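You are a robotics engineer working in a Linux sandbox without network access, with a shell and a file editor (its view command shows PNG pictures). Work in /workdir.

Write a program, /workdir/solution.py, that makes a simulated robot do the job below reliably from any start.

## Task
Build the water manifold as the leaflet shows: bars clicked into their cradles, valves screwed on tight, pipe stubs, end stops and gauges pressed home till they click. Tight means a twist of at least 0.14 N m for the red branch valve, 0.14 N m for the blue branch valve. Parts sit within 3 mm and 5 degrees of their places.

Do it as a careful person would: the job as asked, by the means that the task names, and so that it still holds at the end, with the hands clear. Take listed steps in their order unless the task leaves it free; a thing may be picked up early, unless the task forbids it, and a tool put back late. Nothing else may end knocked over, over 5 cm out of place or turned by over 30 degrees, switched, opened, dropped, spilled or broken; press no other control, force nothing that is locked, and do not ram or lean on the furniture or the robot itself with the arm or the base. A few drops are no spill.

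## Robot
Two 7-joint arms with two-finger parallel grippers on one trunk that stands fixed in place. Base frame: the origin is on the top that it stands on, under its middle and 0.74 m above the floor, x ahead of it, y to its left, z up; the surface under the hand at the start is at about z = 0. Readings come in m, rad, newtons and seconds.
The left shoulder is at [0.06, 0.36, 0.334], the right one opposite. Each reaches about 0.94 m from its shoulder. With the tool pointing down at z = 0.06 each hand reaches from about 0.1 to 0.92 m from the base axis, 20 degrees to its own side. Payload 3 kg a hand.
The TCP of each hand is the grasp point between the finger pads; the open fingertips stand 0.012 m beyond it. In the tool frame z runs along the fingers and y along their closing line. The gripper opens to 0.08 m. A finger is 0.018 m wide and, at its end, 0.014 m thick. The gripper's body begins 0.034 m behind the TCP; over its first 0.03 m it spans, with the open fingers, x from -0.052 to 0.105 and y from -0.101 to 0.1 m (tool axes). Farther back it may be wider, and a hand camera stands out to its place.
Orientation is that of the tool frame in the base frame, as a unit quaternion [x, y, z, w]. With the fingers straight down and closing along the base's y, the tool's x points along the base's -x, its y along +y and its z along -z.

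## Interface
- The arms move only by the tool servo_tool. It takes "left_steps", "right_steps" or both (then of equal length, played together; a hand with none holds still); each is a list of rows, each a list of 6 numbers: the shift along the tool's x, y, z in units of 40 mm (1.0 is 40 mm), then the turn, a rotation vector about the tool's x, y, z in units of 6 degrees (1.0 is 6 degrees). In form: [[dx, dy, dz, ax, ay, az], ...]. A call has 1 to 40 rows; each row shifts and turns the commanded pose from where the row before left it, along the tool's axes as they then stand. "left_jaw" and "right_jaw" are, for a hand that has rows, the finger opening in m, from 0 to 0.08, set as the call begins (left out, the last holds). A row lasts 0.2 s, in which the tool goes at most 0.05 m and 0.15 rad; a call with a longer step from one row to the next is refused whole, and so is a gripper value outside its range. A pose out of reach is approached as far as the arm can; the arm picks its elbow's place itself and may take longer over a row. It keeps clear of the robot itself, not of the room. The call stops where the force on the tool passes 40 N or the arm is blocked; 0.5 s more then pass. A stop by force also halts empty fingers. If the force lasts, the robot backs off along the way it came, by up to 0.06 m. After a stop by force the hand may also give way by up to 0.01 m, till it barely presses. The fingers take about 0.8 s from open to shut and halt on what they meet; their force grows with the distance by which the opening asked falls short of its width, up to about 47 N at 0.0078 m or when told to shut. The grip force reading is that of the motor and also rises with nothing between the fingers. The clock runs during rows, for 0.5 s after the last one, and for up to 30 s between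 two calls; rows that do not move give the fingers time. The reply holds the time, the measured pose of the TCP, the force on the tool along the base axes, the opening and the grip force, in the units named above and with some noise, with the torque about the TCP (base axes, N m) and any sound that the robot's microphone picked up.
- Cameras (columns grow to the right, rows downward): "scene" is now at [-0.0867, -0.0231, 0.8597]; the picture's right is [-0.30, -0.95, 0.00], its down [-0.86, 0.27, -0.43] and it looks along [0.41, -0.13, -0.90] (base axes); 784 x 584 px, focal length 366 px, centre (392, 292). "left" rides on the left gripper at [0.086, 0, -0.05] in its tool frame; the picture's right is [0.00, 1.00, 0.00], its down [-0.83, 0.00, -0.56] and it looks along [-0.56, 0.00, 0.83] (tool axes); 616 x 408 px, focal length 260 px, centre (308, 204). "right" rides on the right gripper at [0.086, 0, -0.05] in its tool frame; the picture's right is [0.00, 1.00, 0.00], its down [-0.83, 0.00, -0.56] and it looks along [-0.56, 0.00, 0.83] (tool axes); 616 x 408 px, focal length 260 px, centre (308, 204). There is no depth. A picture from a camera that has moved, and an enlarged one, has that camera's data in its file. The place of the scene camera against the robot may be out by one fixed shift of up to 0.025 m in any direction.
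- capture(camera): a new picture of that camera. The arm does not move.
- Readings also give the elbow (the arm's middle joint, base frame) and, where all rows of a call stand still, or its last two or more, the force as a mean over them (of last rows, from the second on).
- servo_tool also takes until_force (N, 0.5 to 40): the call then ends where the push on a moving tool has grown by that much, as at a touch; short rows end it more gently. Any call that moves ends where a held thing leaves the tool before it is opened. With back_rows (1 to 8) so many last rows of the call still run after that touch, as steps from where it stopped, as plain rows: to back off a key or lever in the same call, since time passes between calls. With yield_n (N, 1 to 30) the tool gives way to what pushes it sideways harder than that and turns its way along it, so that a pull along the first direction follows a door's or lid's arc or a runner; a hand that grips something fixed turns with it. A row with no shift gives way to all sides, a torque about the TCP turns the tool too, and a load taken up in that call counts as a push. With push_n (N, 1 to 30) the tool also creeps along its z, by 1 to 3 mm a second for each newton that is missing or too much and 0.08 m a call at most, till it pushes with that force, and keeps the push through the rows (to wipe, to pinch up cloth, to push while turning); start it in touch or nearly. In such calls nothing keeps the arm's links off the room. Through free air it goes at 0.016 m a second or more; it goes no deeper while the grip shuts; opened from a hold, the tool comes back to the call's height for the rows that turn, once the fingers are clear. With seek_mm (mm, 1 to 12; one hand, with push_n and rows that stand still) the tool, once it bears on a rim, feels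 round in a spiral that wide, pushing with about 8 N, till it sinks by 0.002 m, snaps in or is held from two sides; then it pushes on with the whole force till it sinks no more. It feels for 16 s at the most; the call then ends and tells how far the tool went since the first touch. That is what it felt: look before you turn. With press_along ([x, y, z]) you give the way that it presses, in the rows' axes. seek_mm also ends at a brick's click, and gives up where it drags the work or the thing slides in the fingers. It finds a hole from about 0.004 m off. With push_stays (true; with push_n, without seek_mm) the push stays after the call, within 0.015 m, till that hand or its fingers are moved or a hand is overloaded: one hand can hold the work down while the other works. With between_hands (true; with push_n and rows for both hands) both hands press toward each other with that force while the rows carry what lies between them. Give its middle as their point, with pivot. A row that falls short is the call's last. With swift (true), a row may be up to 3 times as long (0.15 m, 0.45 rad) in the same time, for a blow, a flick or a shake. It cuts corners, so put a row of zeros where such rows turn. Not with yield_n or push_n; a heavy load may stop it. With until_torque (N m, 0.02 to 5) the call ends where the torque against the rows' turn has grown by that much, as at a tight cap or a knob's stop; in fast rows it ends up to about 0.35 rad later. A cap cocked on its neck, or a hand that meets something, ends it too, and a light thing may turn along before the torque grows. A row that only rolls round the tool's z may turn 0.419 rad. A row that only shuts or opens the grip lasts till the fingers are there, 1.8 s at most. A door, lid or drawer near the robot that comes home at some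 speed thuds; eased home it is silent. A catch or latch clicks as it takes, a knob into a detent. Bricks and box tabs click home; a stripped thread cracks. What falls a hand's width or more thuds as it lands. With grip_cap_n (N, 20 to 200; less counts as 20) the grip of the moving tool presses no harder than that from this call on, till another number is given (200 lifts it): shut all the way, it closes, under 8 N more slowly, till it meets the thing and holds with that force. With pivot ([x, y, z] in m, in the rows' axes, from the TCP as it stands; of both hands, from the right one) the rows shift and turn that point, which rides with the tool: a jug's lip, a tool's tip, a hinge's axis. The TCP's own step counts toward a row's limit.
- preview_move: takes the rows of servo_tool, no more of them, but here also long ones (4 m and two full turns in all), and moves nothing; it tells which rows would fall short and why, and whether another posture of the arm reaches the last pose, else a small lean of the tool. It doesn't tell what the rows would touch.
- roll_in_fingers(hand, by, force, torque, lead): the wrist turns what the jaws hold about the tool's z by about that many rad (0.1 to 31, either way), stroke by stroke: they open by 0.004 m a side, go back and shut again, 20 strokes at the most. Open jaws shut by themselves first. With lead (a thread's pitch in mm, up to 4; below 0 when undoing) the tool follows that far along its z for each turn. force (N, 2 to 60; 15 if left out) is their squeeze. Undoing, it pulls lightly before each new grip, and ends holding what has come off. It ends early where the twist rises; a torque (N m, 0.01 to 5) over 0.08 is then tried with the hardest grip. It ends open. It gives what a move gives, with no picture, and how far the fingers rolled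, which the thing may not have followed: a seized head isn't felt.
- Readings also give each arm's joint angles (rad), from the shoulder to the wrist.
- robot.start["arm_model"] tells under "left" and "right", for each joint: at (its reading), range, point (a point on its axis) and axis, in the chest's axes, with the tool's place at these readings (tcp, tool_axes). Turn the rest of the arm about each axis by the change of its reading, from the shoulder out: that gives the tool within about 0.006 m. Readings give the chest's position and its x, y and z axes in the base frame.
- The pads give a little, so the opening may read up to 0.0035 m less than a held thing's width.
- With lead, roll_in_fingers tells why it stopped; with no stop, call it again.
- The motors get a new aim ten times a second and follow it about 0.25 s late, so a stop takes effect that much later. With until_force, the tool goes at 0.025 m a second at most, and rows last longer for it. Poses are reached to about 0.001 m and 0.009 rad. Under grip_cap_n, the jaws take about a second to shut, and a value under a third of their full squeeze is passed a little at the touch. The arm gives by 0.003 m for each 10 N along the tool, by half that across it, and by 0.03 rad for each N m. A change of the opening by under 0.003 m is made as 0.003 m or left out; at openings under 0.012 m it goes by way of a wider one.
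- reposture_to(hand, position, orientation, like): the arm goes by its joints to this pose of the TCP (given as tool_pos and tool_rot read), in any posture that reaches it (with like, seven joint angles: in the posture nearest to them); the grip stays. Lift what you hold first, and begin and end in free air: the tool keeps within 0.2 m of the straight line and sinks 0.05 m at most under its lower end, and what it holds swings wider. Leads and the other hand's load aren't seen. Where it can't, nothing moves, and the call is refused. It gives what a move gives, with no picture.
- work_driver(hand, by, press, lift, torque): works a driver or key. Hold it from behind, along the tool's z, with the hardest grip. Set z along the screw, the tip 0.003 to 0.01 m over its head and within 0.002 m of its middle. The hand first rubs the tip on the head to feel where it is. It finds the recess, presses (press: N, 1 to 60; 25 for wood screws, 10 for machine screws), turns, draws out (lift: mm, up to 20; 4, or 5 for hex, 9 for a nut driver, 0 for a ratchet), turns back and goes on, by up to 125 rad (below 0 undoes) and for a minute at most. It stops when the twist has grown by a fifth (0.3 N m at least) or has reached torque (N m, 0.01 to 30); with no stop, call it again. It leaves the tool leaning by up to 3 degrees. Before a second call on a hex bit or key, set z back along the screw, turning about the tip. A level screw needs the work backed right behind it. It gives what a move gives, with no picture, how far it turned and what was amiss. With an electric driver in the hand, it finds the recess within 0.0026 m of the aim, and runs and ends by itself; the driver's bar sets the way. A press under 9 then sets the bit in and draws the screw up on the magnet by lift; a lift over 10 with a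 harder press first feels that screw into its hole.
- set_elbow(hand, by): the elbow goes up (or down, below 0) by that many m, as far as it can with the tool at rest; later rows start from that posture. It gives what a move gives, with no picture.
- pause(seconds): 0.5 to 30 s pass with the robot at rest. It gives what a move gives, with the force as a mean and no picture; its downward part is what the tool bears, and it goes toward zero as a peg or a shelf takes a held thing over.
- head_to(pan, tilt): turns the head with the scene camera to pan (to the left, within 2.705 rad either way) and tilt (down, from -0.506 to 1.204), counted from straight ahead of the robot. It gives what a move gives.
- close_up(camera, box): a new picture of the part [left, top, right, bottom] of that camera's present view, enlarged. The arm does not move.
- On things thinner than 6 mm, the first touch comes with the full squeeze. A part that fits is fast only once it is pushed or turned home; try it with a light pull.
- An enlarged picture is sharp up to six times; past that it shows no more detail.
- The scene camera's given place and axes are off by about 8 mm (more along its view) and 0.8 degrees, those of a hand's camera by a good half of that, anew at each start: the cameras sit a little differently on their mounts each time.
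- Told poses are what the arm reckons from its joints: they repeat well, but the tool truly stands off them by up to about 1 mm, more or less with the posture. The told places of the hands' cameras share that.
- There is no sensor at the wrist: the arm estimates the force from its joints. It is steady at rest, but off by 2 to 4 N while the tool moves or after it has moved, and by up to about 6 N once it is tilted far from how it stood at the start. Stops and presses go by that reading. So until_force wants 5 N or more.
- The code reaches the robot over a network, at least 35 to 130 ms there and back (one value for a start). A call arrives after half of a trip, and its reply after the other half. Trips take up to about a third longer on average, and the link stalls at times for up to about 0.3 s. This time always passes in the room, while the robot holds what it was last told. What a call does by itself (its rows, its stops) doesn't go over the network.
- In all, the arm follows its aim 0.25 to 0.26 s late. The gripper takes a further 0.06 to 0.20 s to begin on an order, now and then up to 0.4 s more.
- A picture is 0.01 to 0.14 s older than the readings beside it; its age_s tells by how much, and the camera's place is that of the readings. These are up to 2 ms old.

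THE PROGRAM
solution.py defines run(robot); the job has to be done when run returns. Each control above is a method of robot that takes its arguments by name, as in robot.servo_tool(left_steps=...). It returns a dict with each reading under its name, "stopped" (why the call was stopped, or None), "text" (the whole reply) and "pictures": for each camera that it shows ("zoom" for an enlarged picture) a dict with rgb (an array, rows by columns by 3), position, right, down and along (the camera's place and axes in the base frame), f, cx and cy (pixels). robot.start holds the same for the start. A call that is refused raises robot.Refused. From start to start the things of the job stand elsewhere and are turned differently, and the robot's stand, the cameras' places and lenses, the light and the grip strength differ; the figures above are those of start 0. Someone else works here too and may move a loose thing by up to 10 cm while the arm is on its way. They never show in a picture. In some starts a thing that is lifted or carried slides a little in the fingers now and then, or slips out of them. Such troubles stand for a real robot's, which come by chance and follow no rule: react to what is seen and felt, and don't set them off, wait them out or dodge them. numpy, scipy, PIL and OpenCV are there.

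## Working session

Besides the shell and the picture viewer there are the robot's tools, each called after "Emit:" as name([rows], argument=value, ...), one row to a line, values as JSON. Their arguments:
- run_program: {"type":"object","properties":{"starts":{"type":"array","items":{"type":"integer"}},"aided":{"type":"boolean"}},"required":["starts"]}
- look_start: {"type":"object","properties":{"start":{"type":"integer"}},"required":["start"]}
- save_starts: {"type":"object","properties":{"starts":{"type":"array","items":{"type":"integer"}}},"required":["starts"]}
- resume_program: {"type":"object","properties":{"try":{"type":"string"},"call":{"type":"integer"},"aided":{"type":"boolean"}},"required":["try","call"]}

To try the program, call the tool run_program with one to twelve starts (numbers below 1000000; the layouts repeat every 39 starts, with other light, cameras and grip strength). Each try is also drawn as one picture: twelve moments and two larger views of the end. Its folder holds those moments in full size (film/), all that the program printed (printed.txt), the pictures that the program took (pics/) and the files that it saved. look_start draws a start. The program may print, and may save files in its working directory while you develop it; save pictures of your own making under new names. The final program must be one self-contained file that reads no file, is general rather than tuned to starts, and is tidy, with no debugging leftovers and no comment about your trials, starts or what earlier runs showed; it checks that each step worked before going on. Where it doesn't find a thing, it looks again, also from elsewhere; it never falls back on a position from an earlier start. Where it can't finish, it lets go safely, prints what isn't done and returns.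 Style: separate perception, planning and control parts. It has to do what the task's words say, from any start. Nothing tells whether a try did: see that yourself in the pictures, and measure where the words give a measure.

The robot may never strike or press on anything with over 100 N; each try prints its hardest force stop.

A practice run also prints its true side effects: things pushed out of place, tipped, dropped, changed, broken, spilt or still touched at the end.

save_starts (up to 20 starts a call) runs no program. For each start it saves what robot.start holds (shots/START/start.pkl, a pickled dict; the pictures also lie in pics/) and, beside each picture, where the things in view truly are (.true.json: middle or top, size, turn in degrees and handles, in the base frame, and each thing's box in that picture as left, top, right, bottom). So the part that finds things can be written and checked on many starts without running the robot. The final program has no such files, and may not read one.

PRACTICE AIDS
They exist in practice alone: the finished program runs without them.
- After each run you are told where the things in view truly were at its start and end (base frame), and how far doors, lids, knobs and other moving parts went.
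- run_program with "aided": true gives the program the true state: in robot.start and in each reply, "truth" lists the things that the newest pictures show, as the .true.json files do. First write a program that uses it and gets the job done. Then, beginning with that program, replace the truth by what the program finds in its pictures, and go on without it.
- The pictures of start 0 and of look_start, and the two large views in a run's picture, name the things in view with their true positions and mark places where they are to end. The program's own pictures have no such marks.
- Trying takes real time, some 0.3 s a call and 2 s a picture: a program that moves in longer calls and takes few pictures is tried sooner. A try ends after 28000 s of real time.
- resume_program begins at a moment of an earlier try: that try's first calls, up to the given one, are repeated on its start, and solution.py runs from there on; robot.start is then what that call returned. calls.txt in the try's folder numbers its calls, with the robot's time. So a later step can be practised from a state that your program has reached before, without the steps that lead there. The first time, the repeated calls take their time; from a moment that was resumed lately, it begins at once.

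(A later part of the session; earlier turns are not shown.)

```bash
cd /workdir && mkdir -p dev && cat > dev/tab.py <<'EOF'
import json,pickle,sys
for s in range(39):
    d=json.load(open(f'shots/{s}/pics/000_scene.true.json'))
    st=pickle.load(open(f'shots/{s}/start.pkl','rb'))
    print('---',s,'L',st['left_tool_pos'],'R',st['right_tool_pos'],'head',st['head pan, tilt'], 'sh',st['arm_model']['left']['point'][0],st['arm_model']['right']['point'][0], st['chest position'], [k for k in d if k not in('time_s','things')])
    print('   ',' | '.join(f"{''.join(w[0] for w in t['name'].split())} {t['centre'][0]:.2f},{t['centre'][1]:.2f} y{t['yaw']:.0f} t{t['tilt']}" for t in d['things']))
EOF
python3 dev/tab.py
```

```text
--- 0 L [0.5249, 0.0234, 0.3331] R [0.5204, -0.4174, 0.3089] head [-0.305, 1.124] sh [0.06, 0.36, 0.0] [0.06, -0.36, 0.0] [0.0, -0.0001, 0.3339] []
    hmb 0.15,0.17 y-107 t0 | rbv 0.37,0.02 y-170 t91 | lrps 0.37,0.22 y-76 t0 | pg 0.52,-0.16 y-81 t0 | rbv 0.26,0.07 y-90 t0 | srps 0.39,0.16 y-76 t0 | es 0.48,0.18 y-71 t0 | rbv 0.33,0.29 y-5 t91 | srps 0.40,0.10 y-76 t0 | es 0.59,0.21 y-99 t0 | cmb 0.30,-0.48 y-72 t0 | bbv 0.14,-0.23 y-10 t91 | sbps 0.42,-0.42 y-92 t0 | es 0.50,-0.39 y-95 t0 | bbv 0.59,-0.54 y129 t91 | sbps 0.42,-0.48 y-92 t0
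--- 1 L [0.5461, -0.0005, 0.3307] R [0.4268, -0.5059, 0.3356] head [-0.679, 1.056] sh [0.06, 0.36, 0.0] [0.06, -0.36, 0.0] [0.0, -0.0, 0.3341] []
    hmb 0.20,0.10 y-70 t0 | rbv 0.45,-0.12 y-170 t91 | lrps 0.42,0.12 y-88 t0 | pg 0.47,-0.22 y-148 t0 | rbv 0.33,0.08 y-80 t0 | srps 0.42,0.06 y-88 t0 | es 0.53,0.00 y-111 t0 | rbv 0.69,0.06 y63 t91 | srps 0.42,0.00 y-88 t0 | es 0.53,0.15 y-115 t0 | cmb 0.11,-0.48 y-173 t90 | bbv 0.44,-0.37 y72 t91 | sbps 0.34,-0.45 y-97 t0 | es 0.44,-0.46 y-71 t0 | bbv 0.48,-0.61 y142 t91 | sbps 0.33,-0.50 y-97 t0
--- 2 L [0.6248, 0.1563, 0.264] R [0.5581, -0.2934, 0.3156] head [-0.194, 1.098] sh [0.06, 0.36, 0.0] [0.06, -0.36, 0.0] [0.0, -0.0001, 0.334] []
    hmb 0.17,0.20 y-89 t0 | rbv 0.16,-0.08 y15 t91 | lrps 0.37,0.24 y-85 t0 | pg 0.47,-0.03 y-126 t0 | rbv 0.26,0.13 y-68 t0 | srps 0.38,0.18 y-85 t0 | es 0.45,0.15 y-61 t0 | rbv 0.18,0.37 y91 t91 | srps 0.38,0.12 y-85 t0 | es 0.48,0.34 y-83 t0 | cmb 0.19,-0.41 y73 t90 | bbv 0.47,-0.18 y-88 t91 | sbps 0.40,-0.31 y-98 t0 | es 0.46,-0.24 y-75 t0 | bbv 0.30,-0.42 y99 t91 | sbps 0.39,-0.37 y-98 t0
--- 3 L [0.577, -0.0738, 0.3233] R [0.2959, -0.4556, 0.3325] head [-0.445, 1.096] sh [0.06, 0.36, 0.0] [0.06, -0.36, 0.0] [-0.0, -0.0001, 0.3341] []
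    hmb 0.24,0.09 y-93 t0 | rbv 0.07,-0.11 y-44 t91 | lrps 0.40,0.16 y-87 t0 | pg 0.29,-0.08 y-146 t0 | rbv 0.32,0.01 y107 t91 | srps 0.40,0.10 y-87 t0 | es 0.55,0.06 y-84 t0 | rbv 0.41,0.24 y167 t91 | srps 0.40,0.04 y-87 t0 | es 0.48,0.09 y-94 t0 | cmb 0.14,-0.61 y131 t90 | bbv 0.38,-0.42 y-8 t91 | sbps 0.39,-0.55 y-96 t0 | es 0.48,-0.50 y-59 t0 | bbv 0.62,-0.52 y65 t91 | sbps 0.39,-0.61 y-96 t0
--- 4 L [0.3605, 0.5167, 0.2966] R [0.5435, 0.1037, 0.304] head [0.356, 1.134] sh [0.06, 0.36, 0.0] [0.06, -0.36, 0.0] [0.0, -0.0001, 0.3339] []
    rbv 0.49,0.45 y111 t91 | lrps 0.42,0.60 y-90 t0 | pg 0.51,0.30 y169 t0 | rbv 0.30,0.52 y-51 t0 | srps 0.42,0.54 y-90 t0 | es 0.36,0.62 y-82 t0 | rbv 0.64,0.61 y-70 t91 | srps 0.42,0.48 y-90 t0 | es 0.41,0.69 y-73 t0 | cmb 0.15,-0.10 y93 t90 | bbv 0.19,0.09 y174 t91 | sbps 0.38,-0.02 y-87 t0 | es 0.39,0.06 y-103 t0 | bbv 0.45,-0.23 y-72 t91 | sbps 0.38,-0.08 y-87 t0 | es 0.48,-0.07 y-117 t0
--- 5 L [0.5537, 0.0809, 0.3417] R [0.493, -0.372, 0.3206] head [-0.272, 1.093] sh [0.06, 0.36, 0.0] [0.06, -0.36, 0.0] [0.0002, -0.0001, 0.3341] []
    hmb 0.20,0.18 y-107 t0 | rbv 0.19,-0.09 y34 t91 | lrps 0.39,0.22 y-94 t0 | pg 0.51,0.00 y-68 t0 | rbv 0.28,0.06 y-77 t0 | srps 0.39,0.16 y-94 t0 | es 0.45,0.04 y-81 t0 | rbv 0.58,0.21 y-37 t91 | srps 0.38,0.10 y-94 t0 | es 0.44,0.30 y-69 t0 | cmb 0.20,-0.49 y12 t90 | bbv 0.26,-0.37 y155 t91 | sbps 0.39,-0.38 y-89 t0 | es 0.46,-0.40 y-72 t0 | bbv 0.47,-0.54 y130 t91 | sbps 0.39,-0.44 y-89 t0
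--- 6 L [0.5081, 0.0817, 0.3534] R [0.5235, -0.3898, 0.301] head [-0.386, 1.115] sh [0.06, 0.36, 0.0] [0.06, -0.36, 0.0] [-0.0, 0.0002, 0.3342] []
    hmb 0.12,0.06 y-77 t0 | rbv 0.47,0.11 y-38 t91 | lrps 0.38,0.28 y-91 t0 | pg 0.32,0.02 y-147 t0 | rbv 0.27,0.10 y-57 t0 | srps 0.38,0.22 y-91 t0 | es 0.48,0.05 y-93 t0 | rbv 0.28,0.28 y106 t91 | srps 0.38,0.16 y-91 t0 | es 0.48,0.21 y-55 t0 | bbv 0.30,-0.33 y44 t91 | sbps 0.41,-0.37 y-90 t0 | es 0.48,-0.31 y-68 t0 | bbv 0.63,-0.52 y87 t91 | sbps 0.41,-0.43 y-90 t0 | es 0.55,-0.41 y-102 t0
--- 7 L [0.5556, -0.0685, 0.253] R [0.4112, -0.5308, 0.3496] head [-0.541, 1.131] sh [0.06, 0.36, 0.0] [0.06, -0.36, 0.0] [0.0, 0.0002, 0.3339] []
    hmb 0.15,0.07 y-98 t0 | rbv 0.49,-0.05 y102 t91 | lrps 0.38,0.14 y-76 t0 | pg 0.30,-0.02 y92 t0 | rbv 0.29,0.07 y-94 t0 | srps 0.40,0.08 y-76 t0 | es 0.35,-0.07 y-80 t0 | rbv 0.55,0.09 y-141 t91 | srps 0.41,0.03 y-76 t0 | es 0.48,0.18 y-102 t0 | cmb 0.10,-0.57 y133 t90 | bbv 0.38,-0.43 y111 t91 | sbps 0.38,-0.52 y-74 t0 | es 0.50,-0.48 y-116 t0 | bbv 0.28,-0.59 y-5 t91 | sbps 0.40,-0.57 y-74 t0
--- 8 L [0.525, -0.026, 0.3219] R [0.3613, -0.4478, 0.3194] head [-0.553, 1.094] sh [0.06, 0.36, 0.0] [0.06, -0.36, 0.0] [-0.0001, -0.0001, 0.3339] []
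    hmb 0.15,0.06 y-75 t0 | rbv 0.25,-0.04 y170 t91 | lrps 0.42,0.09 y-90 t0 | pg 0.46,-0.17 y-97 t0 | rbv 0.31,0.06 y-93 t0 | srps 0.42,0.03 y-90 t0 | es 0.50,0.04 y-105 t0 | rbv 0.32,0.14 y-172 t91 | srps 0.41,-0.03 y-90 t0 | es 0.44,0.17 y-122 t0 | cmb 0.11,-0.48 y177 t90 | bbv 0.42,-0.38 y-103 t91 | sbps 0.38,-0.50 y-89 t0 | es 0.45,-0.46 y-117 t0 | bbv 0.70,-0.59 y-49 t91 | sbps 0.38,-0.56 y-89 t0
--- 9 L [0.6026, -0.0137, 0.3262] R [0.3608, -0.4868, 0.3548] head [-0.377, 1.105] sh [0.06, 0.36, 0.0] [0.06, -0.36, 0.0] [-0.0001, 0.0001, 0.334] []
    hmb 0.16,-0.03 y-105 t0 | rbv 0.33,-0.08 y-9 t91 | lrps 0.40,0.15 y-91 t0 | pg 0.48,-0.26 y21 t0 | rbv 0.29,0.10 y-113 t91 | srps 0.40,0.09 y-91 t0 | es 0.43,-0.05 y-118 t0 | rbv 0.34,0.28 y-54 t91 | srps 0.40,0.03 y-91 t0 | es 0.52,0.01 y-106 t0 | bbv 0.36,-0.42 y87 t92 | sbps 0.35,-0.51 y-105 t0 | es 0.43,-0.50 y-60 t0 | bbv 0.53,-0.64 y-80 t91 | sbps 0.33,-0.57 y-105 t0 | es 0.54,-0.52 y-52 t0
--- 10 L [0.5545, -0.0747, 0.2858] R [0.3437, -0.4064, 0.303] head [-0.426, 1.07] sh [0.06, 0.36, 0.0] [0.06, -0.36, 0.0] [-0.0, -0.0002, 0.3341] []
    hmb 0.22,0.04 y-90 t0 | rbv 0.15,-0.04 y-18 t91 | lrps 0.35,0.13 y-76 t0 | pg 0.29,-0.08 y170 t0 | rbv 0.39,-0.06 y-112 t0 | srps 0.36,0.07 y-76 t0 | es 0.46,0.10 y-51 t0 | rbv 0.54,0.15 y-34 t91 | srps 0.38,0.01 y-76 t0 | es 0.45,0.20 y-110 t0 | bbv 0.46,-0.35 y-116 t91 | sbps 0.39,-0.52 y-76 t0 | es 0.53,-0.44 y-97 t0 | bbv 0.58,-0.52 y-171 t91 | sbps 0.40,-0.58 y-76 t0 | es 0.51,-0.55 y-67 t0
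--- 11 L [0.5873, 0.1294, 0.296] R [0.4836, -0.3837, 0.2782] head [-0.188, 1.114] sh [0.06, 0.36, 0.0] [0.06, -0.36, 0.0] [-0.0, -0.0001, 0.3341] []
    hmb 0.25,0.15 y-81 t0 | rbv 0.14,-0.02 y-100 t91 | lrps 0.39,0.25 y-92 t0 | pg 0.36,0.04 y45 t0 | rbv 0.60,0.17 y63 t91 | srps 0.39,0.19 y-92 t0 | es 0.50,0.12 y-78 t0 | rbv 0.55,0.32 y162 t91 | srps 0.39,0.13 y-92 t0 | es 0.44,0.19 y-85 t0 | cmb 0.17,-0.48 y16 t90 | bbv 0.54,-0.21 y-179 t91 | sbps 0.40,-0.43 y-92 t0 | es 0.49,-0.41 y-96 t0 | bbv 0.31,-0.57 y177 t91 | sbps 0.40,-0.49 y-92 t0
--- 12 L [0.5622, 0.0841, 0.2575] R [0.3656, -0.405, 0.274] head [-0.272, 1.056] sh [0.06, 0.36, 0.0] [0.06, -0.36, 0.0] [-0.0001, -0.0001, 0.3339] []
    hmb 0.18,0.09 y-82 t0 | rbv 0.29,0.03 y75 t91 | lrps 0.39,0.22 y-78 t0 | pg 0.47,-0.04 y57 t0 | rbv 0.29,0.13 y-55 t0 | srps 0.41,0.16 y-78 t0 | es 0.53,0.16 y-57 t0 | rbv 0.57,0.28 y116 t91 | srps 0.42,0.10 y-78 t0 | es 0.59,0.17 y-124 t0 | bbv 0.44,-0.28 y-18 t91 | sbps 0.36,-0.38 y-74 t0 | es 0.47,-0.38 y-88 t0 | bbv 0.55,-0.40 y132 t91 | sbps 0.38,-0.44 y-74 t0 | es 0.46,-0.50 y-97 t0
--- 13 L [0.5574, -0.0532, 0.3194] R [0.3675, -0.5273, 0.2538] head [-0.447, 1.103] sh [0.06, 0.36, 0.0] [0.06, -0.36, 0.0] [-0.0001, -0.0001, 0.334] []
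    hmb 0.15,0.09 y-76 t0 | rbv 0.51,-0.20 y71 t91 | lrps 0.36,0.12 y-67 t0 | pg 0.32,-0.08 y-65 t0 | rbv 0.28,0.09 y63 t91 | srps 0.38,0.06 y-67 t0 | es 0.49,0.09 y-71 t0 | rbv 0.65,0.10 y171 t91 | srps 0.41,0.01 y-67 t0 | es 0.50,0.18 y-90 t0 | cmb 0.18,-0.51 y-178 t90 | bbv 0.43,-0.25 y-121 t91 | sbps 0.36,-0.48 y-101 t0 | es 0.49,-0.48 y-79 t0 | bbv 0.34,-0.71 y130 t91 | sbps 0.35,-0.54 y-101 t0
--- 14 L [0.6854, 0.124, 0.2839] R [0.4197, -0.3129, 0.2575] head [-0.274, 1.119] sh [0.06, 0.36, 0.0] [0.06, -0.36, 0.0] [0.0001, 0.0001, 0.334] []
    hmb 0.17,0.14 y-59 t0 | rbv 0.48,-0.13 y-162 t91 | lrps 0.41,0.22 y-103 t0 | pg 0.21,-0.02 y-160 t0 | rbv 0.31,0.11 y-102 t0 | srps 0.40,0.16 y-103 t0 | es 0.48,0.15 y-96 t0 | rbv 0.44,0.33 y-178 t91 | srps 0.39,0.11 y-103 t0 | es 0.58,0.23 y-75 t0 | cmb 0.18,-0.51 y73 t90 | bbv 0.50,-0.31 y-93 t91 | sbps 0.35,-0.37 y-80 t0 | es 0.44,-0.27 y-95 t0 | bbv 0.28,-0.61 y-84 t91 | sbps 0.36,-0.43 y-80 t0
--- 15 L [0.591, 0.1706, 0.2846] R [0.6944, -0.3595, 0.2837] head [-0.326, 0.977] sh [0.06, 0.36, 0.0] [0.06, -0.36, 0.0] [-0.0, -0.0001, 0.3341] []
    hmb 0.23,0.21 y-92 t0 | rbv 0.54,-0.09 y-16 t91 | lrps 0.42,0.23 y-95 t0 | pg 0.11,0.10 y154 t0 | rbv 0.33,0.23 y-77 t0 | srps 0.41,0.17 y-95 t0 | es 0.52,0.15 y-89 t0 | rbv 0.31,0.40 y-42 t91 | srps 0.41,0.10 y-95 t0 | es 0.44,0.35 y-83 t0 | bbv 0.43,-0.14 y68 t91 | sbps 0.35,-0.31 y-79 t0 | es 0.49,-0.34 y-123 t0 | bbv 0.60,-0.47 y-40 t91 | sbps 0.37,-0.37 y-79 t0 | es 0.29,-0.47 y-102 t0
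--- 16 L [0.5498, -0.1052, 0.2956] R [0.4349, -0.456, 0.358] head [-0.478, 1.112] sh [0.06, 0.36, 0.0] [0.06, -0.36, 0.0] [0.0002, 0.0001, 0.334] []
    hmb 0.15,0.08 y-94 t0 | rbv 0.04,-0.15 y104 t91 | lrps 0.34,0.12 y-88 t0 | pg 0.44,0.03 y17 t0 | rbv 0.27,0.06 y-73 t0 | srps 0.34,0.06 y-88 t0 | es 0.52,0.08 y-93 t0 | rbv 0.23,0.27 y38 t91 | srps 0.34,0.00 y-88 t0 | es 0.47,0.11 y-60 t0 | cmb 0.06,-0.53 y-139 t90 | bbv 0.11,-0.21 y-88 t91 | sbps 0.26,-0.41 y-93 t0 | es 0.40,-0.34 y-97 t0 | bbv 0.31,-0.67 y126 t91 | sbps 0.26,-0.47 y-93 t0
--- 17 L [0.6251, 0.0507, 0.2519] R [0.3866, -0.36, 0.3105] head [-0.267, 1.098] sh [0.06, 0.36, 0.0] [0.06, -0.36, 0.0] [0.0, -0.0001, 0.3339] []
    hmb 0.14,0.11 y-101 t0 | rbv 0.50,0.07 y94 t91 | lrps 0.33,0.18 y-65 t0 | pg 0.49,-0.04 y81 t0 | rbv 0.58,0.14 y-112 t91 | srps 0.35,0.12 y-65 t0 | es 0.46,0.18 y-81 t0 | rbv 0.55,0.32 y-156 t91 | srps 0.38,0.07 y-65 t0 | es 0.40,0.24 y-91 t0 | cmb 0.20,-0.60 y40 t90 | bbv 0.27,-0.37 y-93 t91 | sbps 0.35,-0.38 y-63 t0 | es 0.47,-0.38 y-110 t0 | bbv 0.47,-0.63 y-92 t91 | sbps 0.38,-0.43 y-63 t0
--- 18 L [0.5517, -0.0947, 0.3022] R [0.4827, -0.4965, 0.2916] head [-0.442, 1.061] sh [0.06, 0.36, 0.0] [0.06, -0.36, 0.0] [-0.0002, -0.0, 0.3341] []
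    hmb 0.26,0.05 y-88 t0 | rbv 0.44,-0.13 y145 t91 | lrps 0.36,0.17 y-66 t0 | pg 0.18,-0.00 y61 t0 | rbv 0.31,-0.02 y-82 t0 | srps 0.39,0.11 y-66 t0 | es 0.47,-0.05 y-113 t0 | rbv 0.36,0.28 y91 t91 | srps 0.41,0.06 y-66 t0 | es 0.54,0.13 y-81 t0 | cmb 0.08,-0.54 y24 t90 | bbv 0.34,-0.42 y168 t91 | sbps 0.39,-0.53 y-87 t0 | es 0.47,-0.40 y-57 t0 | bbv 0.27,-0.51 y14 t91 | sbps 0.39,-0.59 y-87 t0
--- 19 L [0.4815, 0.3283, 0.3349] R [0.671, -0.1364, 0.3242] head [-0.014, 1.134] sh [0.06, 0.36, 0.0] [0.06, -0.36, 0.0] [0.0, 0.0, 0.3339] []
    hmb 0.23,0.37 y-92 t0 | rbv 0.07,0.14 y142 t91 | lrps 0.40,0.42 y-83 t0 | pg 0.47,0.15 y41 t0 | rbv 0.33,0.31 y-84 t0 | srps 0.40,0.36 y-83 t0 | es 0.44,0.23 y-106 t0 | rbv 0.62,0.41 y104 t91 | srps 0.41,0.30 y-83 t0 | es 0.54,0.42 y-53 t0 | cmb 0.22,-0.24 y-14 t90 | bbv 0.46,-0.02 y53 t91 | sbps 0.40,-0.19 y-85 t0 | es 0.47,-0.12 y-106 t0 | bbv 0.52,-0.46 y-171 t91 | sbps 0.40,-0.25 y-85 t0
--- 20 L [0.6477, 0.0688, 0.249] R [0.4177, -0.3396, 0.3088] head [-0.354, 1.089] sh [0.06, 0.36, 0.0] [0.06, -0.36, 0.0] [-0.0, 0.0, 0.3339] []
    hmb 0.19,0.07 y-93 t0 | rbv 0.43,-0.09 y-113 t91 | lrps 0.38,0.21 y-82 t0 | pg 0.50,0.01 y-17 t0 | rbv 0.29,0.13 y-46 t91 | srps 0.39,0.15 y-82 t0 | es 0.45,0.19 y-97 t0 | rbv 0.27,0.22 y-65 t91 | srps 0.39,0.09 y-82 t0 | es 0.56,0.20 y-61 t0 | cmb 0.20,-0.51 y23 t90 | bbv 0.52,-0.20 y164 t91 | sbps 0.40,-0.36 y-82 t0 | es 0.50,-0.29 y-85 t0 | bbv 0.54,-0.58 y55 t91 | sbps 0.41,-0.42 y-82 t0
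--- 21 L [0.3532, 0.5241, 0.3175] R [0.6401, 0.0012, 0.3368] head [0.492, 1.079] sh [0.06, 0.36, 0.0] [0.06, -0.36, 0.0] [-0.0001, -0.0001, 0.3339] []
    hmb 0.17,0.59 y-59 t0 | rbv 0.46,0.26 y-57 t91 | lrps 0.41,0.63 y-108 t0 | pg 0.47,0.43 y37 t0 | rbv 0.30,0.55 y-122 t0 | srps 0.39,0.57 y-108 t0 | es 0.47,0.53 y-81 t0 | rbv 0.34,0.73 y38 t91 | srps 0.37,0.51 y-108 t0 | es 0.50,0.62 y-169 t0 | cmb 0.23,-0.06 y-98 t0 | bbv 0.14,0.17 y-104 t91 | sbps 0.41,0.05 y-90 t0 | es 0.49,0.15 y-90 t0 | bbv 0.53,-0.19 y-161 t91 | sbps 0.41,-0.01 y-90 t0
--- 22 L [0.5167, -0.0018, 0.3337] R [0.4022, -0.5371, 0.2731] head [-0.648, 1.023] sh [0.06, 0.36, 0.0] [0.06, -0.36, 0.0] [-0.0, -0.0, 0.3338] []
    hmb 0.17,-0.05 y-93 t0 | rbv 0.25,-0.01 y-148 t91 | lrps 0.42,0.12 y-88 t0 | pg 0.44,-0.21 y-110 t0 | rbv 0.26,0.08 y-87 t0 | srps 0.42,0.06 y-88 t0 | es 0.50,0.05 y-71 t0 | rbv 0.56,0.13 y-9 t91 | srps 0.42,-0.00 y-88 t0 | es 0.59,0.04 y-106 t0 | sbps 0.37,-0.53 y-83 t0 | es 0.44,-0.55 y51 t0 | bbv 0.25,-0.62 y33 t91 | sbps 0.38,-0.59 y-83 t0 | es 0.45,-0.61 y-91 t0 | bbv 0.36,-0.73 y35 t91
--- 23 L [0.6159, 0.0686, 0.2727] R [0.4735, -0.3543, 0.2902] head [-0.393, 1.11] sh [0.06, 0.36, 0.0] [0.06, -0.36, 0.0] [0.0001, -0.0002, 0.3338] []
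    hmb 0.16,0.17 y-91 t0 | rbv 0.48,0.00 y-162 t91 | lrps 0.40,0.24 y-92 t0 | pg 0.39,0.05 y15 t0 | rbv 0.22,0.12 y-115 t0 | srps 0.40,0.18 y-92 t0 | es 0.46,0.13 y-68 t0 | rbv 0.30,0.20 y-163 t91 | srps 0.40,0.12 y-92 t0 | es 0.58,0.13 y-124 t0 | cmb 0.11,-0.56 y166 t90 | bbv 0.20,-0.20 y174 t91 | sbps 0.39,-0.37 y-91 t0 | es 0.47,-0.40 y-77 t0 | bbv 0.30,-0.43 y-84 t0 | sbps 0.39,-0.43 y-91 t0
--- 24 L [0.6498, -0.0729, 0.2584] R [0.379, -0.4246, 0.2943] head [-0.525, 1.127] sh [0.06, 0.36, 0.0] [0.06, -0.36, 0.0] [-0.0, -0.0002, 0.3339] []
    hmb 0.15,0.01 y-123 t0 | rbv 0.17,-0.21 y105 t91 | lrps 0.29,0.11 y-101 t0 | pg 0.39,0.02 y-168 t0 | rbv 0.62,-0.01 y67 t91 | srps 0.28,0.05 y-101 t0 | es 0.46,0.03 y-59 t0 | rbv 0.21,0.21 y3 t91 | srps 0.26,-0.01 y-101 t0 | es 0.34,0.20 y-125 t0 | bbv 0.42,-0.41 y-76 t92 | sbps 0.40,-0.50 y-79 t0 | es 0.48,-0.40 y-109 t0 | bbv 0.29,-0.71 y-2 t91 | sbps 0.41,-0.56 y-79 t0 | es 0.48,-0.50 y-91 t0
--- 25 L [0.4845, -0.0256, 0.35] R [0.3464, -0.4406, 0.2751] head [-0.414, 1.122] sh [0.06, 0.36, 0.0] [0.06, -0.36, 0.0] [-0.0001, -0.0, 0.3341] []
    hmb 0.12,0.01 y-100 t0 | rbv 0.50,-0.04 y76 t91 | lrps 0.42,0.16 y-103 t0 | pg 0.28,-0.02 y96 t0 | rbv 0.32,0.06 y-65 t0 | srps 0.41,0.10 y-103 t0 | es 0.56,0.06 y-106 t0 | rbv 0.30,0.20 y-41 t91 | srps 0.39,0.04 y-103 t0 | es 0.51,0.03 y-86 t0 | bbv 0.48,-0.31 y-17 t91 | sbps 0.41,-0.53 y-89 t0 | es 0.49,-0.53 y-67 t0 | bbv 0.30,-0.63 y132 t91 | sbps 0.41,-0.58 y-89 t0 | es 0.55,-0.56 y-79 t0
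--- 26 L [0.4847, 0.0004, 0.2728] R [0.3869, -0.5524, 0.2501] head [-0.501, 1.161] sh [0.06, 0.36, 0.0] [0.06, -0.36, 0.0] [-0.0001, -0.0, 0.334] []
    hmb 0.09,0.05 y-86 t0 | rbv 0.31,-0.03 y-14 t91 | lrps 0.30,0.20 y-115 t0 | pg 0.41,-0.09 y1 t0 | rbv 0.21,-0.01 y-80 t0 | srps 0.28,0.15 y-115 t0 | es 0.37,0.04 y-107 t0 | rbv 0.54,0.15 y40 t91 | srps 0.25,0.09 y-115 t0 | es 0.45,0.10 y-129 t0 | bbv 0.42,-0.22 y-67 t91 | sbps 0.33,-0.47 y-101 t0 | es 0.32,-0.39 y-118 t0 | bbv 0.34,-0.67 y-169 t91 | sbps 0.32,-0.53 y-101 t0 | es 0.43,-0.42 y-63 t0
--- 27 L [0.5577, -0.0462, 0.3] R [0.4192, -0.4637, 0.3574] head [-0.571, 1.096] sh [0.06, 0.36, 0.0] [0.06, -0.36, 0.0] [-0.0001, 0.0001, 0.334] []
    hmb 0.20,0.08 y-73 t0 | rbv 0.17,-0.14 y-95 t91 | lrps 0.36,0.08 y-62 t0 | pg 0.50,-0.20 y-43 t0 | rbv 0.29,0.06 y-92 t0 | srps 0.39,0.03 y-62 t0 | es 0.54,0.00 y-53 t0 | rbv 0.28,0.18 y-93 t91 | srps 0.42,-0.02 y-62 t0 | es 0.36,0.16 y-100 t0 | bbv 0.51,-0.41 y-31 t91 | sbps 0.33,-0.47 y-81 t0 | es 0.51,-0.52 y-126 t0 | bbv 0.47,-0.64 y-64 t91 | sbps 0.34,-0.53 y-81 t0 | es 0.40,-0.61 y-93 t0
--- 28 L [0.5576, -0.0834, 0.2738] R [0.3805, -0.5147, 0.2786] head [-0.421, 1.086] sh [0.06, 0.36, 0.0] [0.06, -0.36, 0.0] [0.0001, -0.0, 0.3341] []
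    hmb 0.20,0.08 y-75 t0 | rbv 0.11,-0.12 y-159 t91 | lrps 0.41,0.16 y-86 t0 | pg 0.51,-0.08 y-82 t0 | rbv 0.32,0.08 y18 t91 | srps 0.41,0.10 y-86 t0 | es 0.50,-0.01 y-77 t0 | rbv 0.34,0.21 y73 t91 | srps 0.42,0.04 y-86 t0 | es 0.50,0.09 y-70 t0 | cmb 0.20,-0.53 y-170 t90 | bbv 0.49,-0.34 y0 t91 | sbps 0.42,-0.52 y-91 t0 | es 0.41,-0.45 y-118 t0 | bbv 0.56,-0.52 y141 t91 | sbps 0.42,-0.58 y-91 t0
--- 29 L [0.6076, -0.0475, 0.3054] R [0.4558, -0.4934, 0.3024] head [-0.452, 1.1] sh [0.06, 0.36, 0.0] [0.06, -0.36, 0.0] [-0.0, 0.0, 0.3341] []
    hmb 0.19,0.06 y-109 t0 | rbv 0.48,-0.02 y-87 t91 | lrps 0.41,0.11 y-87 t0 | pg 0.15,-0.22 y-50 t0 | rbv 0.33,-0.03 y-155 t91 | srps 0.41,0.05 y-87 t0 | es 0.49,0.07 y-86 t0 | rbv 0.37,0.23 y-149 t91 | srps 0.41,-0.01 y-87 t0 | es 0.51,0.12 y-69 t0 | cmb 0.07,-0.57 y-143 t90 | bbv 0.46,-0.27 y-100 t91 | sbps 0.36,-0.47 y-112 t0 | es 0.44,-0.41 y-109 t0 | bbv 0.33,-0.72 y-128 t91 | sbps 0.34,-0.52 y-112 t0
--- 30 L [0.5567, -0.0596, 0.279] R [0.3832, -0.5519, 0.2566] head [-0.466, 1.148] sh [0.06, 0.36, 0.0] [0.06, -0.36, 0.0] [-0.0003, -0.0, 0.334] []
    hmb 0.12,0.11 y-103 t0 | rbv 0.05,-0.10 y10 t91 | lrps 0.28,0.22 y-70 t0 | pg 0.38,-0.11 y-120 t0 | rbv 0.26,0.01 y-59 t0 | srps 0.30,0.16 y-70 t0 | es 0.41,0.11 y-109 t0 | rbv 0.53,0.16 y-164 t91 | srps 0.32,0.11 y-70 t0 | es 0.54,0.09 y-119 t0 | bbv 0.12,-0.21 y61 t91 | sbps 0.28,-0.41 y-57 t0 | es 0.43,-0.45 y-80 t0 | bbv 0.29,-0.69 y-16 t91 | sbps 0.31,-0.46 y-57 t0 | es 0.34,-0.58 y-82 t0
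--- 31 L [0.4849, -0.0229, 0.346] R [0.411, -0.5356, 0.3581] head [-0.396, 1.136] sh [0.06, 0.36, 0.0] [0.06, -0.36, 0.0] [0.0001, 0.0002, 0.334] []
    hmb 0.09,0.03 y-96 t0 | rbv 0.21,0.01 y-19 t91 | lrps 0.34,0.16 y-79 t0 | pg 0.41,-0.17 y122 t0 | rbv 0.25,0.08 y-100 t0 | srps 0.35,0.10 y-79 t0 | es 0.55,-0.01 y-98 t0 | rbv 0.34,0.26 y-14 t91 | srps 0.37,0.04 y-79 t0 | es 0.48,0.08 y-120 t0 | bbv 0.41,-0.35 y73 t91 | sbps 0.34,-0.45 y-90 t0 | es 0.42,-0.43 y-117 t0 | bbv 0.39,-0.65 y-98 t91 | sbps 0.34,-0.51 y-90 t0 | es 0.40,-0.56 y-123 t0
--- 32 L [0.6297, -0.0117, 0.3348] R [0.436, -0.5409, 0.2896] head [-0.469, 1.103] sh [0.06, 0.36, 0.0] [0.06, -0.36, 0.0] [0.0001, 0.0001, 0.334] []
    hmb 0.18,0.05 y-99 t0 | rbv 0.42,-0.13 y130 t92 | lrps 0.40,0.15 y-91 t0 | pg 0.52,-0.15 y-24 t0 | rbv 0.28,0.07 y-62 t0 | srps 0.40,0.10 y-91 t0 | es 0.48,0.09 y-70 t0 | rbv 0.28,0.16 y-72 t91 | srps 0.40,0.04 y-91 t0 | es 0.52,0.03 y-110 t0 | bbv 0.47,-0.34 y-22 t91 | sbps 0.40,-0.47 y-84 t0 | es 0.50,-0.48 y-20 t0 | sbps 0.40,-0.53 y-84 t0 | es 0.49,-0.54 y-55 t0 | bbv 0.32,-0.62 y96 t91
--- 33 L [0.6213, -0.0122, 0.3509] R [0.5729, -0.36, 0.2402] head [-0.281, 1.061] sh [0.06, 0.36, 0.0] [0.06, -0.36, 0.0] [-0.0001, -0.0001, 0.334] []
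    hmb 0.20,0.14 y-90 t0 | rbv 0.08,-0.08 y97 t91 | lrps 0.28,0.28 y-68 t0 | pg 0.49,-0.08 y10 t0 | rbv 0.28,0.09 y-19 t91 | srps 0.30,0.22 y-68 t0 | es 0.53,0.07 y-51 t0 | rbv 0.62,0.24 y136 t91 | srps 0.32,0.17 y-68 t0 | es 0.51,0.14 y-76 t0 | bbv 0.20,-0.26 y-127 t91 | sbps 0.31,-0.40 y-88 t0 | es 0.38,-0.48 y-97 t0 | sbps 0.31,-0.46 y-88 t0 | es 0.44,-0.51 y-54 t0 | lbps 0.31,-0.52 y-88 t0
--- 34 L [0.4652, 0.5044, 0.3579] R [0.5223, 0.0692, 0.258] head [0.386, 1.147] sh [0.06, 0.36, 0.0] [0.06, -0.36, 0.0] [0.0001, -0.0002, 0.334] []
    rbv 0.47,0.32 y-83 t91 | lrps 0.33,0.67 y-114 t0 | pg 0.33,0.42 y-5 t0 | rbv 0.28,0.49 y-51 t0 | srps 0.31,0.62 y-114 t0 | es 0.52,0.48 y-129 t0 | rbv 0.44,0.74 y-130 t91 | srps 0.28,0.56 y-114 t0 | es 0.42,0.61 y-117 t0 | cmb 0.12,0.01 y105 t90 | bbv 0.47,0.13 y-94 t91 | sbps 0.29,-0.01 y-72 t0 | es 0.51,0.00 y-67 t0 | bbv 0.54,-0.08 y93 t91 | sbps 0.31,-0.07 y-72 t0 | es 0.40,0.01 y-55 t0
--- 35 L [0.5246, -0.0896, 0.3421] R [0.4209, -0.4767, 0.3582] head [-0.499, 1.14] sh [0.06, 0.36, 0.0] [0.06, -0.36, 0.0] [0.0, 0.0, 0.3338] []
    hmb 0.12,0.05 y-90 t0 | rbv 0.46,-0.09 y85 t91 | lrps 0.37,0.09 y-81 t0 | pg 0.29,-0.08 y-75 t0 | rbv 0.28,0.03 y-62 t0 | srps 0.38,0.03 y-81 t0 | es 0.46,0.04 y-92 t0 | rbv 0.20,0.12 y-91 t91 | srps 0.39,-0.03 y-81 t0 | es 0.46,0.20 y-115 t0 | bbv 0.12,-0.22 y-117 t91 | sbps 0.40,-0.46 y-94 t0 | es 0.47,-0.40 y-75 t0 | bbv 0.28,-0.75 y-82 t91 | sbps 0.40,-0.52 y-94 t0 | es 0.56,-0.47 y-99 t0
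--- 36 L [0.5494, -0.1095, 0.3028] R [0.4052, -0.4474, 0.2783] head [-0.524, 1.129] sh [0.06, 0.36, 0.0] [0.06, -0.36, 0.0] [0.0002, -0.0001, 0.3339] []
    hmb 0.14,0.07 y-67 t0 | rbv 0.30,-0.01 y130 t91 | lrps 0.41,0.13 y-89 t0 | pg 0.36,-0.08 y148 t0 | rbv 0.26,0.07 y-91 t0 | srps 0.41,0.07 y-89 t0 | es 0.61,0.02 y-100 t0 | rbv 0.18,0.23 y92 t91 | srps 0.41,0.01 y-89 t0 | es 0.35,0.12 y-77 t0 | cmb 0.12,-0.52 y-16 t90 | bbv 0.15,-0.14 y-176 t91 | sbps 0.34,-0.51 y-81 t0 | es 0.47,-0.47 y-99 t0 | sbps 0.35,-0.57 y-81 t0 | es 0.55,-0.57 y-93 t0
--- 37 L [0.5509, -0.0993, 0.342] R [0.4385, -0.5095, 0.3247] head [-0.389, 1.108] sh [0.06, 0.36, 0.0] [0.06, -0.36, 0.0] [0.0, 0.0002, 0.3339] []
    hmb 0.13,0.07 y-99 t0 | rbv 0.17,-0.12 y123 t91 | lrps 0.40,0.08 y-83 t0 | pg 0.49,-0.11 y-138 t0 | rbv 0.28,0.08 y-107 t0 | srps 0.40,0.02 y-83 t0 | es 0.55,0.04 y-61 t0 | rbv 0.28,0.21 y134 t91 | srps 0.41,-0.04 y-83 t0 | es 0.58,0.12 y-117 t0 | bbv 0.50,-0.30 y-71 t91 | sbps 0.42,-0.49 y-104 t0 | es 0.53,-0.38 y-73 t0 | sbps 0.41,-0.55 y-104 t0 | es 0.52,-0.50 y-71 t0 | bbv 0.30,-0.54 y92 t91
--- 38 L [0.6124, 0.0482, 0.2656] R [0.5287, -0.358, 0.3467] head [-0.314, 1.096] sh [0.06, 0.36, 0.0] [0.06, -0.36, 0.0] [0.0, -0.0, 0.3341] []
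    hmb 0.18,0.19 y-105 t0 | rbv 0.20,-0.07 y110 t91 | lrps 0.39,0.19 y-90 t0 | pg 0.47,0.08 y-46 t0 | rbv 0.30,0.15 y-150 t91 | srps 0.39,0.13 y-90 t0 | es 0.44,0.18 y-117 t0 | rbv 0.32,0.33 y5 t91 | srps 0.39,0.07 y-90 t0 | es 0.39,0.25 y-109 t0 | cmb 0.19,-0.55 y59 t90 | bbv 0.46,-0.28 y142 t91 | sbps 0.32,-0.36 y-69 t0 | es 0.47,-0.37 y-71 t0 | bbv 0.33,-0.61 y-82 t91 | sbps 0.34,-0.42 y-69 t0
```

```bash
cd /workdir && cat > dev/lib0.py <<'EOF'
import numpy as np, time, pickle
from scipy.spatial.transform import Rotation as Rot
def Rdown(yaw):
    # tool pointing down; yaw=0 -> tool x along -base x
    return Rot.from_euler('z',yaw).as_matrix()@np.diag([-1.,1,-1])
class Bot:
    def __init__(s,robot):
        s.r=robot; s.last=robot.start
    def pose(s,h):
        return np.array(s.last[h+'_tool_pos']),Rot.from_quat(s.last[h+'_tool_rot']).as_matrix()
    def rows(s,h,p,R,step=0.04,ang=0.12,n=None):
        p0,R0=s.pose(h)
        rv=Rot.from_matrix(R0.T@R).as_rotvec()
        n=n or int(max(1,np.ceil(np.linalg.norm(p-p0)/step),np.ceil(np.linalg.norm(rv)/ang)))
        out=[];Rc=R0
        for i in range(n):
            out.append(list(Rc.T@(p-p0)/n/0.04)+list(rv/n/np.radians(6)))
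            Rc=Rc@Rot.from_rotvec(rv/n).as_matrix()
        return [[float(x) for x in r] for r in out]
    def go(s,h,p,R,jaw=None,step=0.04,**kw):
        rows=s.rows(h,np.array(p,float),R,step)
        while rows:
            a={h+'_steps':rows[:40]}; rows=rows[40:]
            if jaw is not None: a[h+'_jaw']=jaw
            s.last=s.r.servo_tool(**a,**kw)
            if s.last['stopped']: print('STOP',s.last['stopped'])
        return s.last
EOF
cat > dev/e1.py <<'EOF'
def run(robot):
    b=Bot(robot)
    print(robot.start.get('truth'))
    t=time.time()
    r=b.go('left',[0.45,0.35,0.35],Rdown(0))
    print(r['text'], r.keys(), r['pictures'].keys(), time.time()-t)
    r=robot.close_up(camera='scene',box=[230,80,410,230]);print(r['text'],time.time()-t)
    r=robot.capture(camera='scene');print(r['text'],time.time()-t)
    b.go('left',[0.55,-0.08,0.25],Rdown(0))
    robot.capture(camera='left')
    for box in ([0,100,308,408],[154,100,462,408],[308,100,616,408]):
        robot.close_up(camera='left',box=box)
    print(time.time()-t)
EOF
cat dev/lib0.py dev/e1.py > solution.py
```

```text
(no output)
```

Emit:
run_program(starts=[0], aided=true)

```text
start 0: the program ran to its end; ended at 6 s after 8 calls; force stops 0; side effects: none; picture: runs/004_start0/film.png
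truly, at the start (base frame, m): hot manifold bar middle [0.15, 0.171, 0.02], turned -107.0 degrees; red branch valve middle [0.371, 0.022, 0.014], turned -170.0 degrees; long red pipe stub middle [0.374, 0.219, 0.055], turned -76.0 degrees; pressure gauge middle [0.522, -0.159, 0.02], turned -81.0 degrees; red branch valve middle [0.259, 0.068, 0.029], turned -90.0 degrees; short red pipe stub middle [0.388, 0.16, 0.04], turned -76.0 degrees; end stop middle [0.476, 0.183, 0.013], turned -71.0 degrees; red branch valve middle [0.334, 0.294, 0.014], turned -5.0 degrees; short red pipe stub middle [0.402, 0.102, 0.04], turned -76.0 degrees; end stop middle [0.592, 0.208, 0.013], turned -99.0 degrees; cold manifold bar middle [0.302, -0.477, 0.02], turned -72.0 degrees; blue branch valve middle [0.143, -0.232, 0.014], turned -10.0 degrees; short blue pipe stub middle [0.423, -0.42, 0.04], turned -92.0 degrees; end stop middle [0.498, -0.392, 0.013], turned -95.0 degrees; blue branch valve middle [0.587, -0.538, 0.014], turned 129.0 degrees; short blue pipe stub middle [0.422, -0.48, 0.04], turned -92.0 degrees
truly, at the end (base frame, m): hot manifold bar middle [0.15, 0.171, 0.02], turned -107.0 degrees; red branch valve middle [0.371, 0.022, 0.014], turned -170.0 degrees; long red pipe stub middle [0.374, 0.219, 0.055], turned -76.0 degrees; pressure gauge middle [0.522, -0.159, 0.02], turned -81.0 degrees; red branch valve middle [0.259, 0.068, 0.029], turned -90.0 degrees; short red pipe stub middle [0.388, 0.16, 0.04], turned -76.0 degrees; end stop middle [0.476, 0.183, 0.013], turned -71.0 degrees; red branch valve middle [0.334, 0.294, 0.014], turned -5.0 degrees; short red pipe stub middle [0.402, 0.102, 0.04], turned -76.0 degrees; end stop middle [0.592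, 0.208, 0.013], turned -99.0 degrees; cold manifold bar middle [0.302, -0.477, 0.02], turned -72.0 degrees; blue branch valve middle [0.143, -0.232, 0.014], turned -10.0 degrees; short blue pipe stub middle [0.423, -0.42, 0.04], turned -92.0 degrees; end stop middle [0.498, -0.392, 0.013], turned -95.0 degrees; blue branch valve middle [0.587, -0.538, 0.014], turned 129.0 degrees; short blue pipe stub middle [0.422, -0.48, 0.04], turned -92.0 degrees
aw': -76.0, 'tilt': 0, 'foot_top_z': [0.005, 0.075]}, {'name': 'end stop', 'centre': [0.592, 0.208, 0.013], 'size': [0.025, 0.025, 0.025], 'yaw': -99.0, 'tilt': 0, 'foot_top_z': [0.0, 0.025]}, {'name': 'cold manifold bar', 'centre': [0.302, -0.477, 0.02], 'size': [0.23, 0.028, 0.04], 'yaw': -72.0, 'tilt': 0, 'foot_top_z': [0.0, 0.04]}, {'name': 'blue branch valve', 'centre': [0.143, -0.232, 0.014], 'size': [0.028, 0.04, 0.058], 'yaw': -10.0, 'tilt': 91, 'foot_top_z': [-0.001, 0.028]}, {'name': 'short blue pipe stub', 'centre': [0.423, -0.42, 0.04], 'size': [0.016, 0.016, 0.07], 'yaw': -92.0, 'tilt': 0, 'foot_top_z': [0.005, 0.075]}, {'name': 'end stop', 'centre': [0.498, -0.392, 0.013], 'size': [0.025, 0.025, 0.025], 'yaw': -95.0, 'tilt': 0, 'foot_top_z': [0.0, 0.025]}, {'name': 'blue branch valve', 'centre': [0.587, -0.538, 0.014], 'size': [0.028, 0.04, 0.058], 'yaw': 129.0, 'tilt': 91, 'foot_top_z': [-0.001, 0.028]}, {'name': 'short blue pipe stub', 'centre': [0.422, -0.48, 0.04], 'size': [0.016, 0.016, 0.07], 'yaw': -92.0, 'tilt': 0, 'foot_top_z': [0.005, 0.075]}]
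t: 2.4
left_tool_pos: [0.4502, 0.3495, 0.3498]
left_tool_rot: [0.0, 1.0, -0.002, 0.001]
left_force: [-0.2, -0.8, -1.2]
left_moment: [0.08, -0.2, 0.06]
left_gripper_width: 0.0801
left_gripper_force: 0.1
left_joint angles: [0.297, -0.517, -0.246, 2.524, -0.131, 1.124, 0.138]
left_elbow: [-0.0171, 0.404, 0.648]
right_tool_pos: [0.5204, -0.4174, 0.3088]
right_tool_rot: [-0.001, 1.0, 0.001, 0.0]
right_force: [0.7, 0.6, -0.3]
right_moment: [-0.02, 0.11, -0.02]
right_gripper_width: 0.0801
right_gripper_force: 0.1
right_joint angles: [-0.127, -0.222, 0.003, 2.382, 0.003, 0.983, -0.129]
right_elbow: [0.0708, -0.3611, 0.6601]
left joints allow a turn about the tool's z of: [4.538, -2.967]
chest position: [0.0, -0.0001, 0.3339]
chest axes: [[1.0, 0.0001, 0.0], [-0.0001, 1.0, 0.0], [0.0, 0.0, 1.0]]
head pan, tilt: [-0.305, 1.124] dict_keys(['stopped', 'text', 't', 'left_tool_pos', 'left_tool_rot', 'left_force', 'left_moment', 'left_gripper_width', 'left_gripper_force', 'left_joint angles', 'left_elbow', 'right_tool_pos', 'right_tool_rot', 'right_force', 'right_moment', 'right_gripper_width', 'right_gripper_force', 'right_joint angles', 'right_elbow', "left joints allow a turn about the tool's z of", 'chest position', 'chest axes', 'head pan, tilt', 'truth', 'pictures']) dict_keys([]) 0.96689772605896
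3.89 times; it has an f, cx and cy of its own 1.599498987197876
taken 2.237816095352173
4.905040979385376
```

```bash
cd /workdir && find runs/004_start0 -type f | xargs ls -la; cat runs/004_start0/calls.txt; cat runs/004_start0/pics/*zoom.json | head -5
```

```text
-rw-r--r-- 1 agent agent     138 Jan  1  1970 runs/004_start0/calls.txt
-rw-r--r-- 1 agent agent 1064791 Jan  1  1970 runs/004_start0/film.png
-rw-r--r-- 1 agent agent  276270 Jan  1  1970 runs/004_start0/film/00_0s.png
-rw-r--r-- 1 agent agent  276270 Jan  1  1970 runs/004_start0/film/01_0s.png
-rw-r--r-- 1 agent agent  276270 Jan  1  1970 runs/004_start0/film/02_0s.png
-rw-r--r-- 1 agent agent  281218 Jan  1  1970 runs/004_start0/film/03_3s.png
-rw-r--r-- 1 agent agent  281218 Jan  1  1970 runs/004_start0/film/04_3s.png
-rw-r--r-- 1 agent agent  281218 Jan  1  1970 runs/004_start0/film/05_3s.png
-rw-r--r-- 1 agent agent  281218 Jan  1  1970 runs/004_start0/film/06_3s.png
-rw-r--r-- 1 agent agent  281218 Jan  1  1970 runs/004_start0/film/07_3s.png
-rw-r--r-- 1 agent agent  281218 Jan  1  1970 runs/004_start0/film/08_3s.png
-rw-r--r-- 1 agent agent  270920 Jan  1  1970 runs/004_start0/film/09_6s.png
-rw-r--r-- 1 agent agent  270920 Jan  1  1970 runs/004_start0/film/10_6s.png
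-rw-r--r-- 1 agent agent  270920 Jan  1  1970 runs/004_start0/film/11_6s.png
-rw-r--r-- 1 agent agent     194 Jan  1  1970 runs/004_start0/pics/000_left.json
-rw-r--r-- 1 agent agent  305474 Jan  1  1970 runs/004_start0/pics/000_left.png
-rw-r--r-- 1 agent agent     195 Jan  1  1970 runs/004_start0/pics/000_right.json
-rw-r--r-- 1 agent agent  371430 Jan  1  1970 runs/004_start0/pics/000_right.png
-rw-r--r-- 1 agent agent     199 Jan  1  1970 runs/004_start0/pics/000_scene.json
-rw-r--r-- 1 agent agent  640276 Jan  1  1970 runs/004_start0/pics/000_scene.png
-rw-r--r-- 1 agent agent     199 Jan  1  1970 runs/004_start0/pics/002_zoom.json
-rw-r--r-- 1 agent agent  651824 Jan  1  1970 runs/004_start0/pics/002_zoom.png
-rw-r--r-- 1 agent agent     198 Jan  1  1970 runs/004_start0/pics/003_scene.json
-rw-r--r-- 1 agent agent  644890 Jan  1  1970 runs/004_start0/pics/003_scene.png
-rw-r--r-- 1 agent agent     196 Jan  1  1970 runs/004_start0/pics/005_left.json
-rw-r--r-- 1 agent agent  300010 Jan  1  1970 runs/004_start0/pics/005_left.png
-rw-r--r-- 1 agent agent     196 Jan  1  1970 runs/004_start0/pics/006_zoom.json
-rw-r--r-- 1 agent agent  307218 Jan  1  1970 runs/004_start0/pics/006_zoom.png
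-rw-r--r-- 1 agent agent     196 Jan  1  1970 runs/004_start0/pics/007_zoom.json
-rw-r--r-- 1 agent agent  309274 Jan  1  1970 runs/004_start0/pics/007_zoom.png
-rw-r--r-- 1 agent agent     197 Jan  1  1970 runs/004_start0/pics/008_zoom.json
-rw-r--r-- 1 agent agent  304097 Jan  1  1970 runs/004_start0/pics/008_zoom.png
-rw-r--r-- 1 agent agent    3766 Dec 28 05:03 runs/004_start0/printed.txt
-rw-r--r-- 1 agent agent    1775 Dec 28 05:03 runs/004_start0/solution.py
1 2.4 s servo_tool
2 2.5 s close_up
3 2.5 s capture
4 5.5 s servo_tool
5 5.6 s capture
6 5.7 s close_up
7 5.7 s close_up
8 5.8 s close_up
{"position": [-0.0867, -0.023, 0.8597], "right": [-0.3003, -0.9539, 0.0], "down": [-0.86, 0.2707, -0.4327], "along": [0.4127, -0.1299, -0.9016], "f": 1424.7, "cx": 672.3, "cy": 825.4, "age_s": 0.041}{"position": [0.4648, -0.081, 0.2981], "right": [-0.0018, 1.0, 0.0052], "down": [0.8296, -0.0014, 0.5583], "along": [0.5583, 0.0054, -0.8296], "f": 345.1, "cx": 408.0, "cy": 137.8, "age_s": 0.042}{"position": [0.4648, -0.0808, 0.2981], "right": [-0.0018, 1.0, 0.0047], "down": [0.8294, -0.0011, 0.5586], "along": [0.5586, 0.005, -0.8294], "f": 345.1, "cx": 308.0, "cy": 137.8, "age_s": 0.022}{"position": [0.4648, -0.0807, 0.2982], "right": [-0.0019, 1.0, 0.0042], "down": [0.8293, -0.0008, 0.5588], "along": [0.5588, 0.0046, -0.8292], "f": 345.1, "cx": 208.0, "cy": 137.8, "age_s": 0.025}
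```

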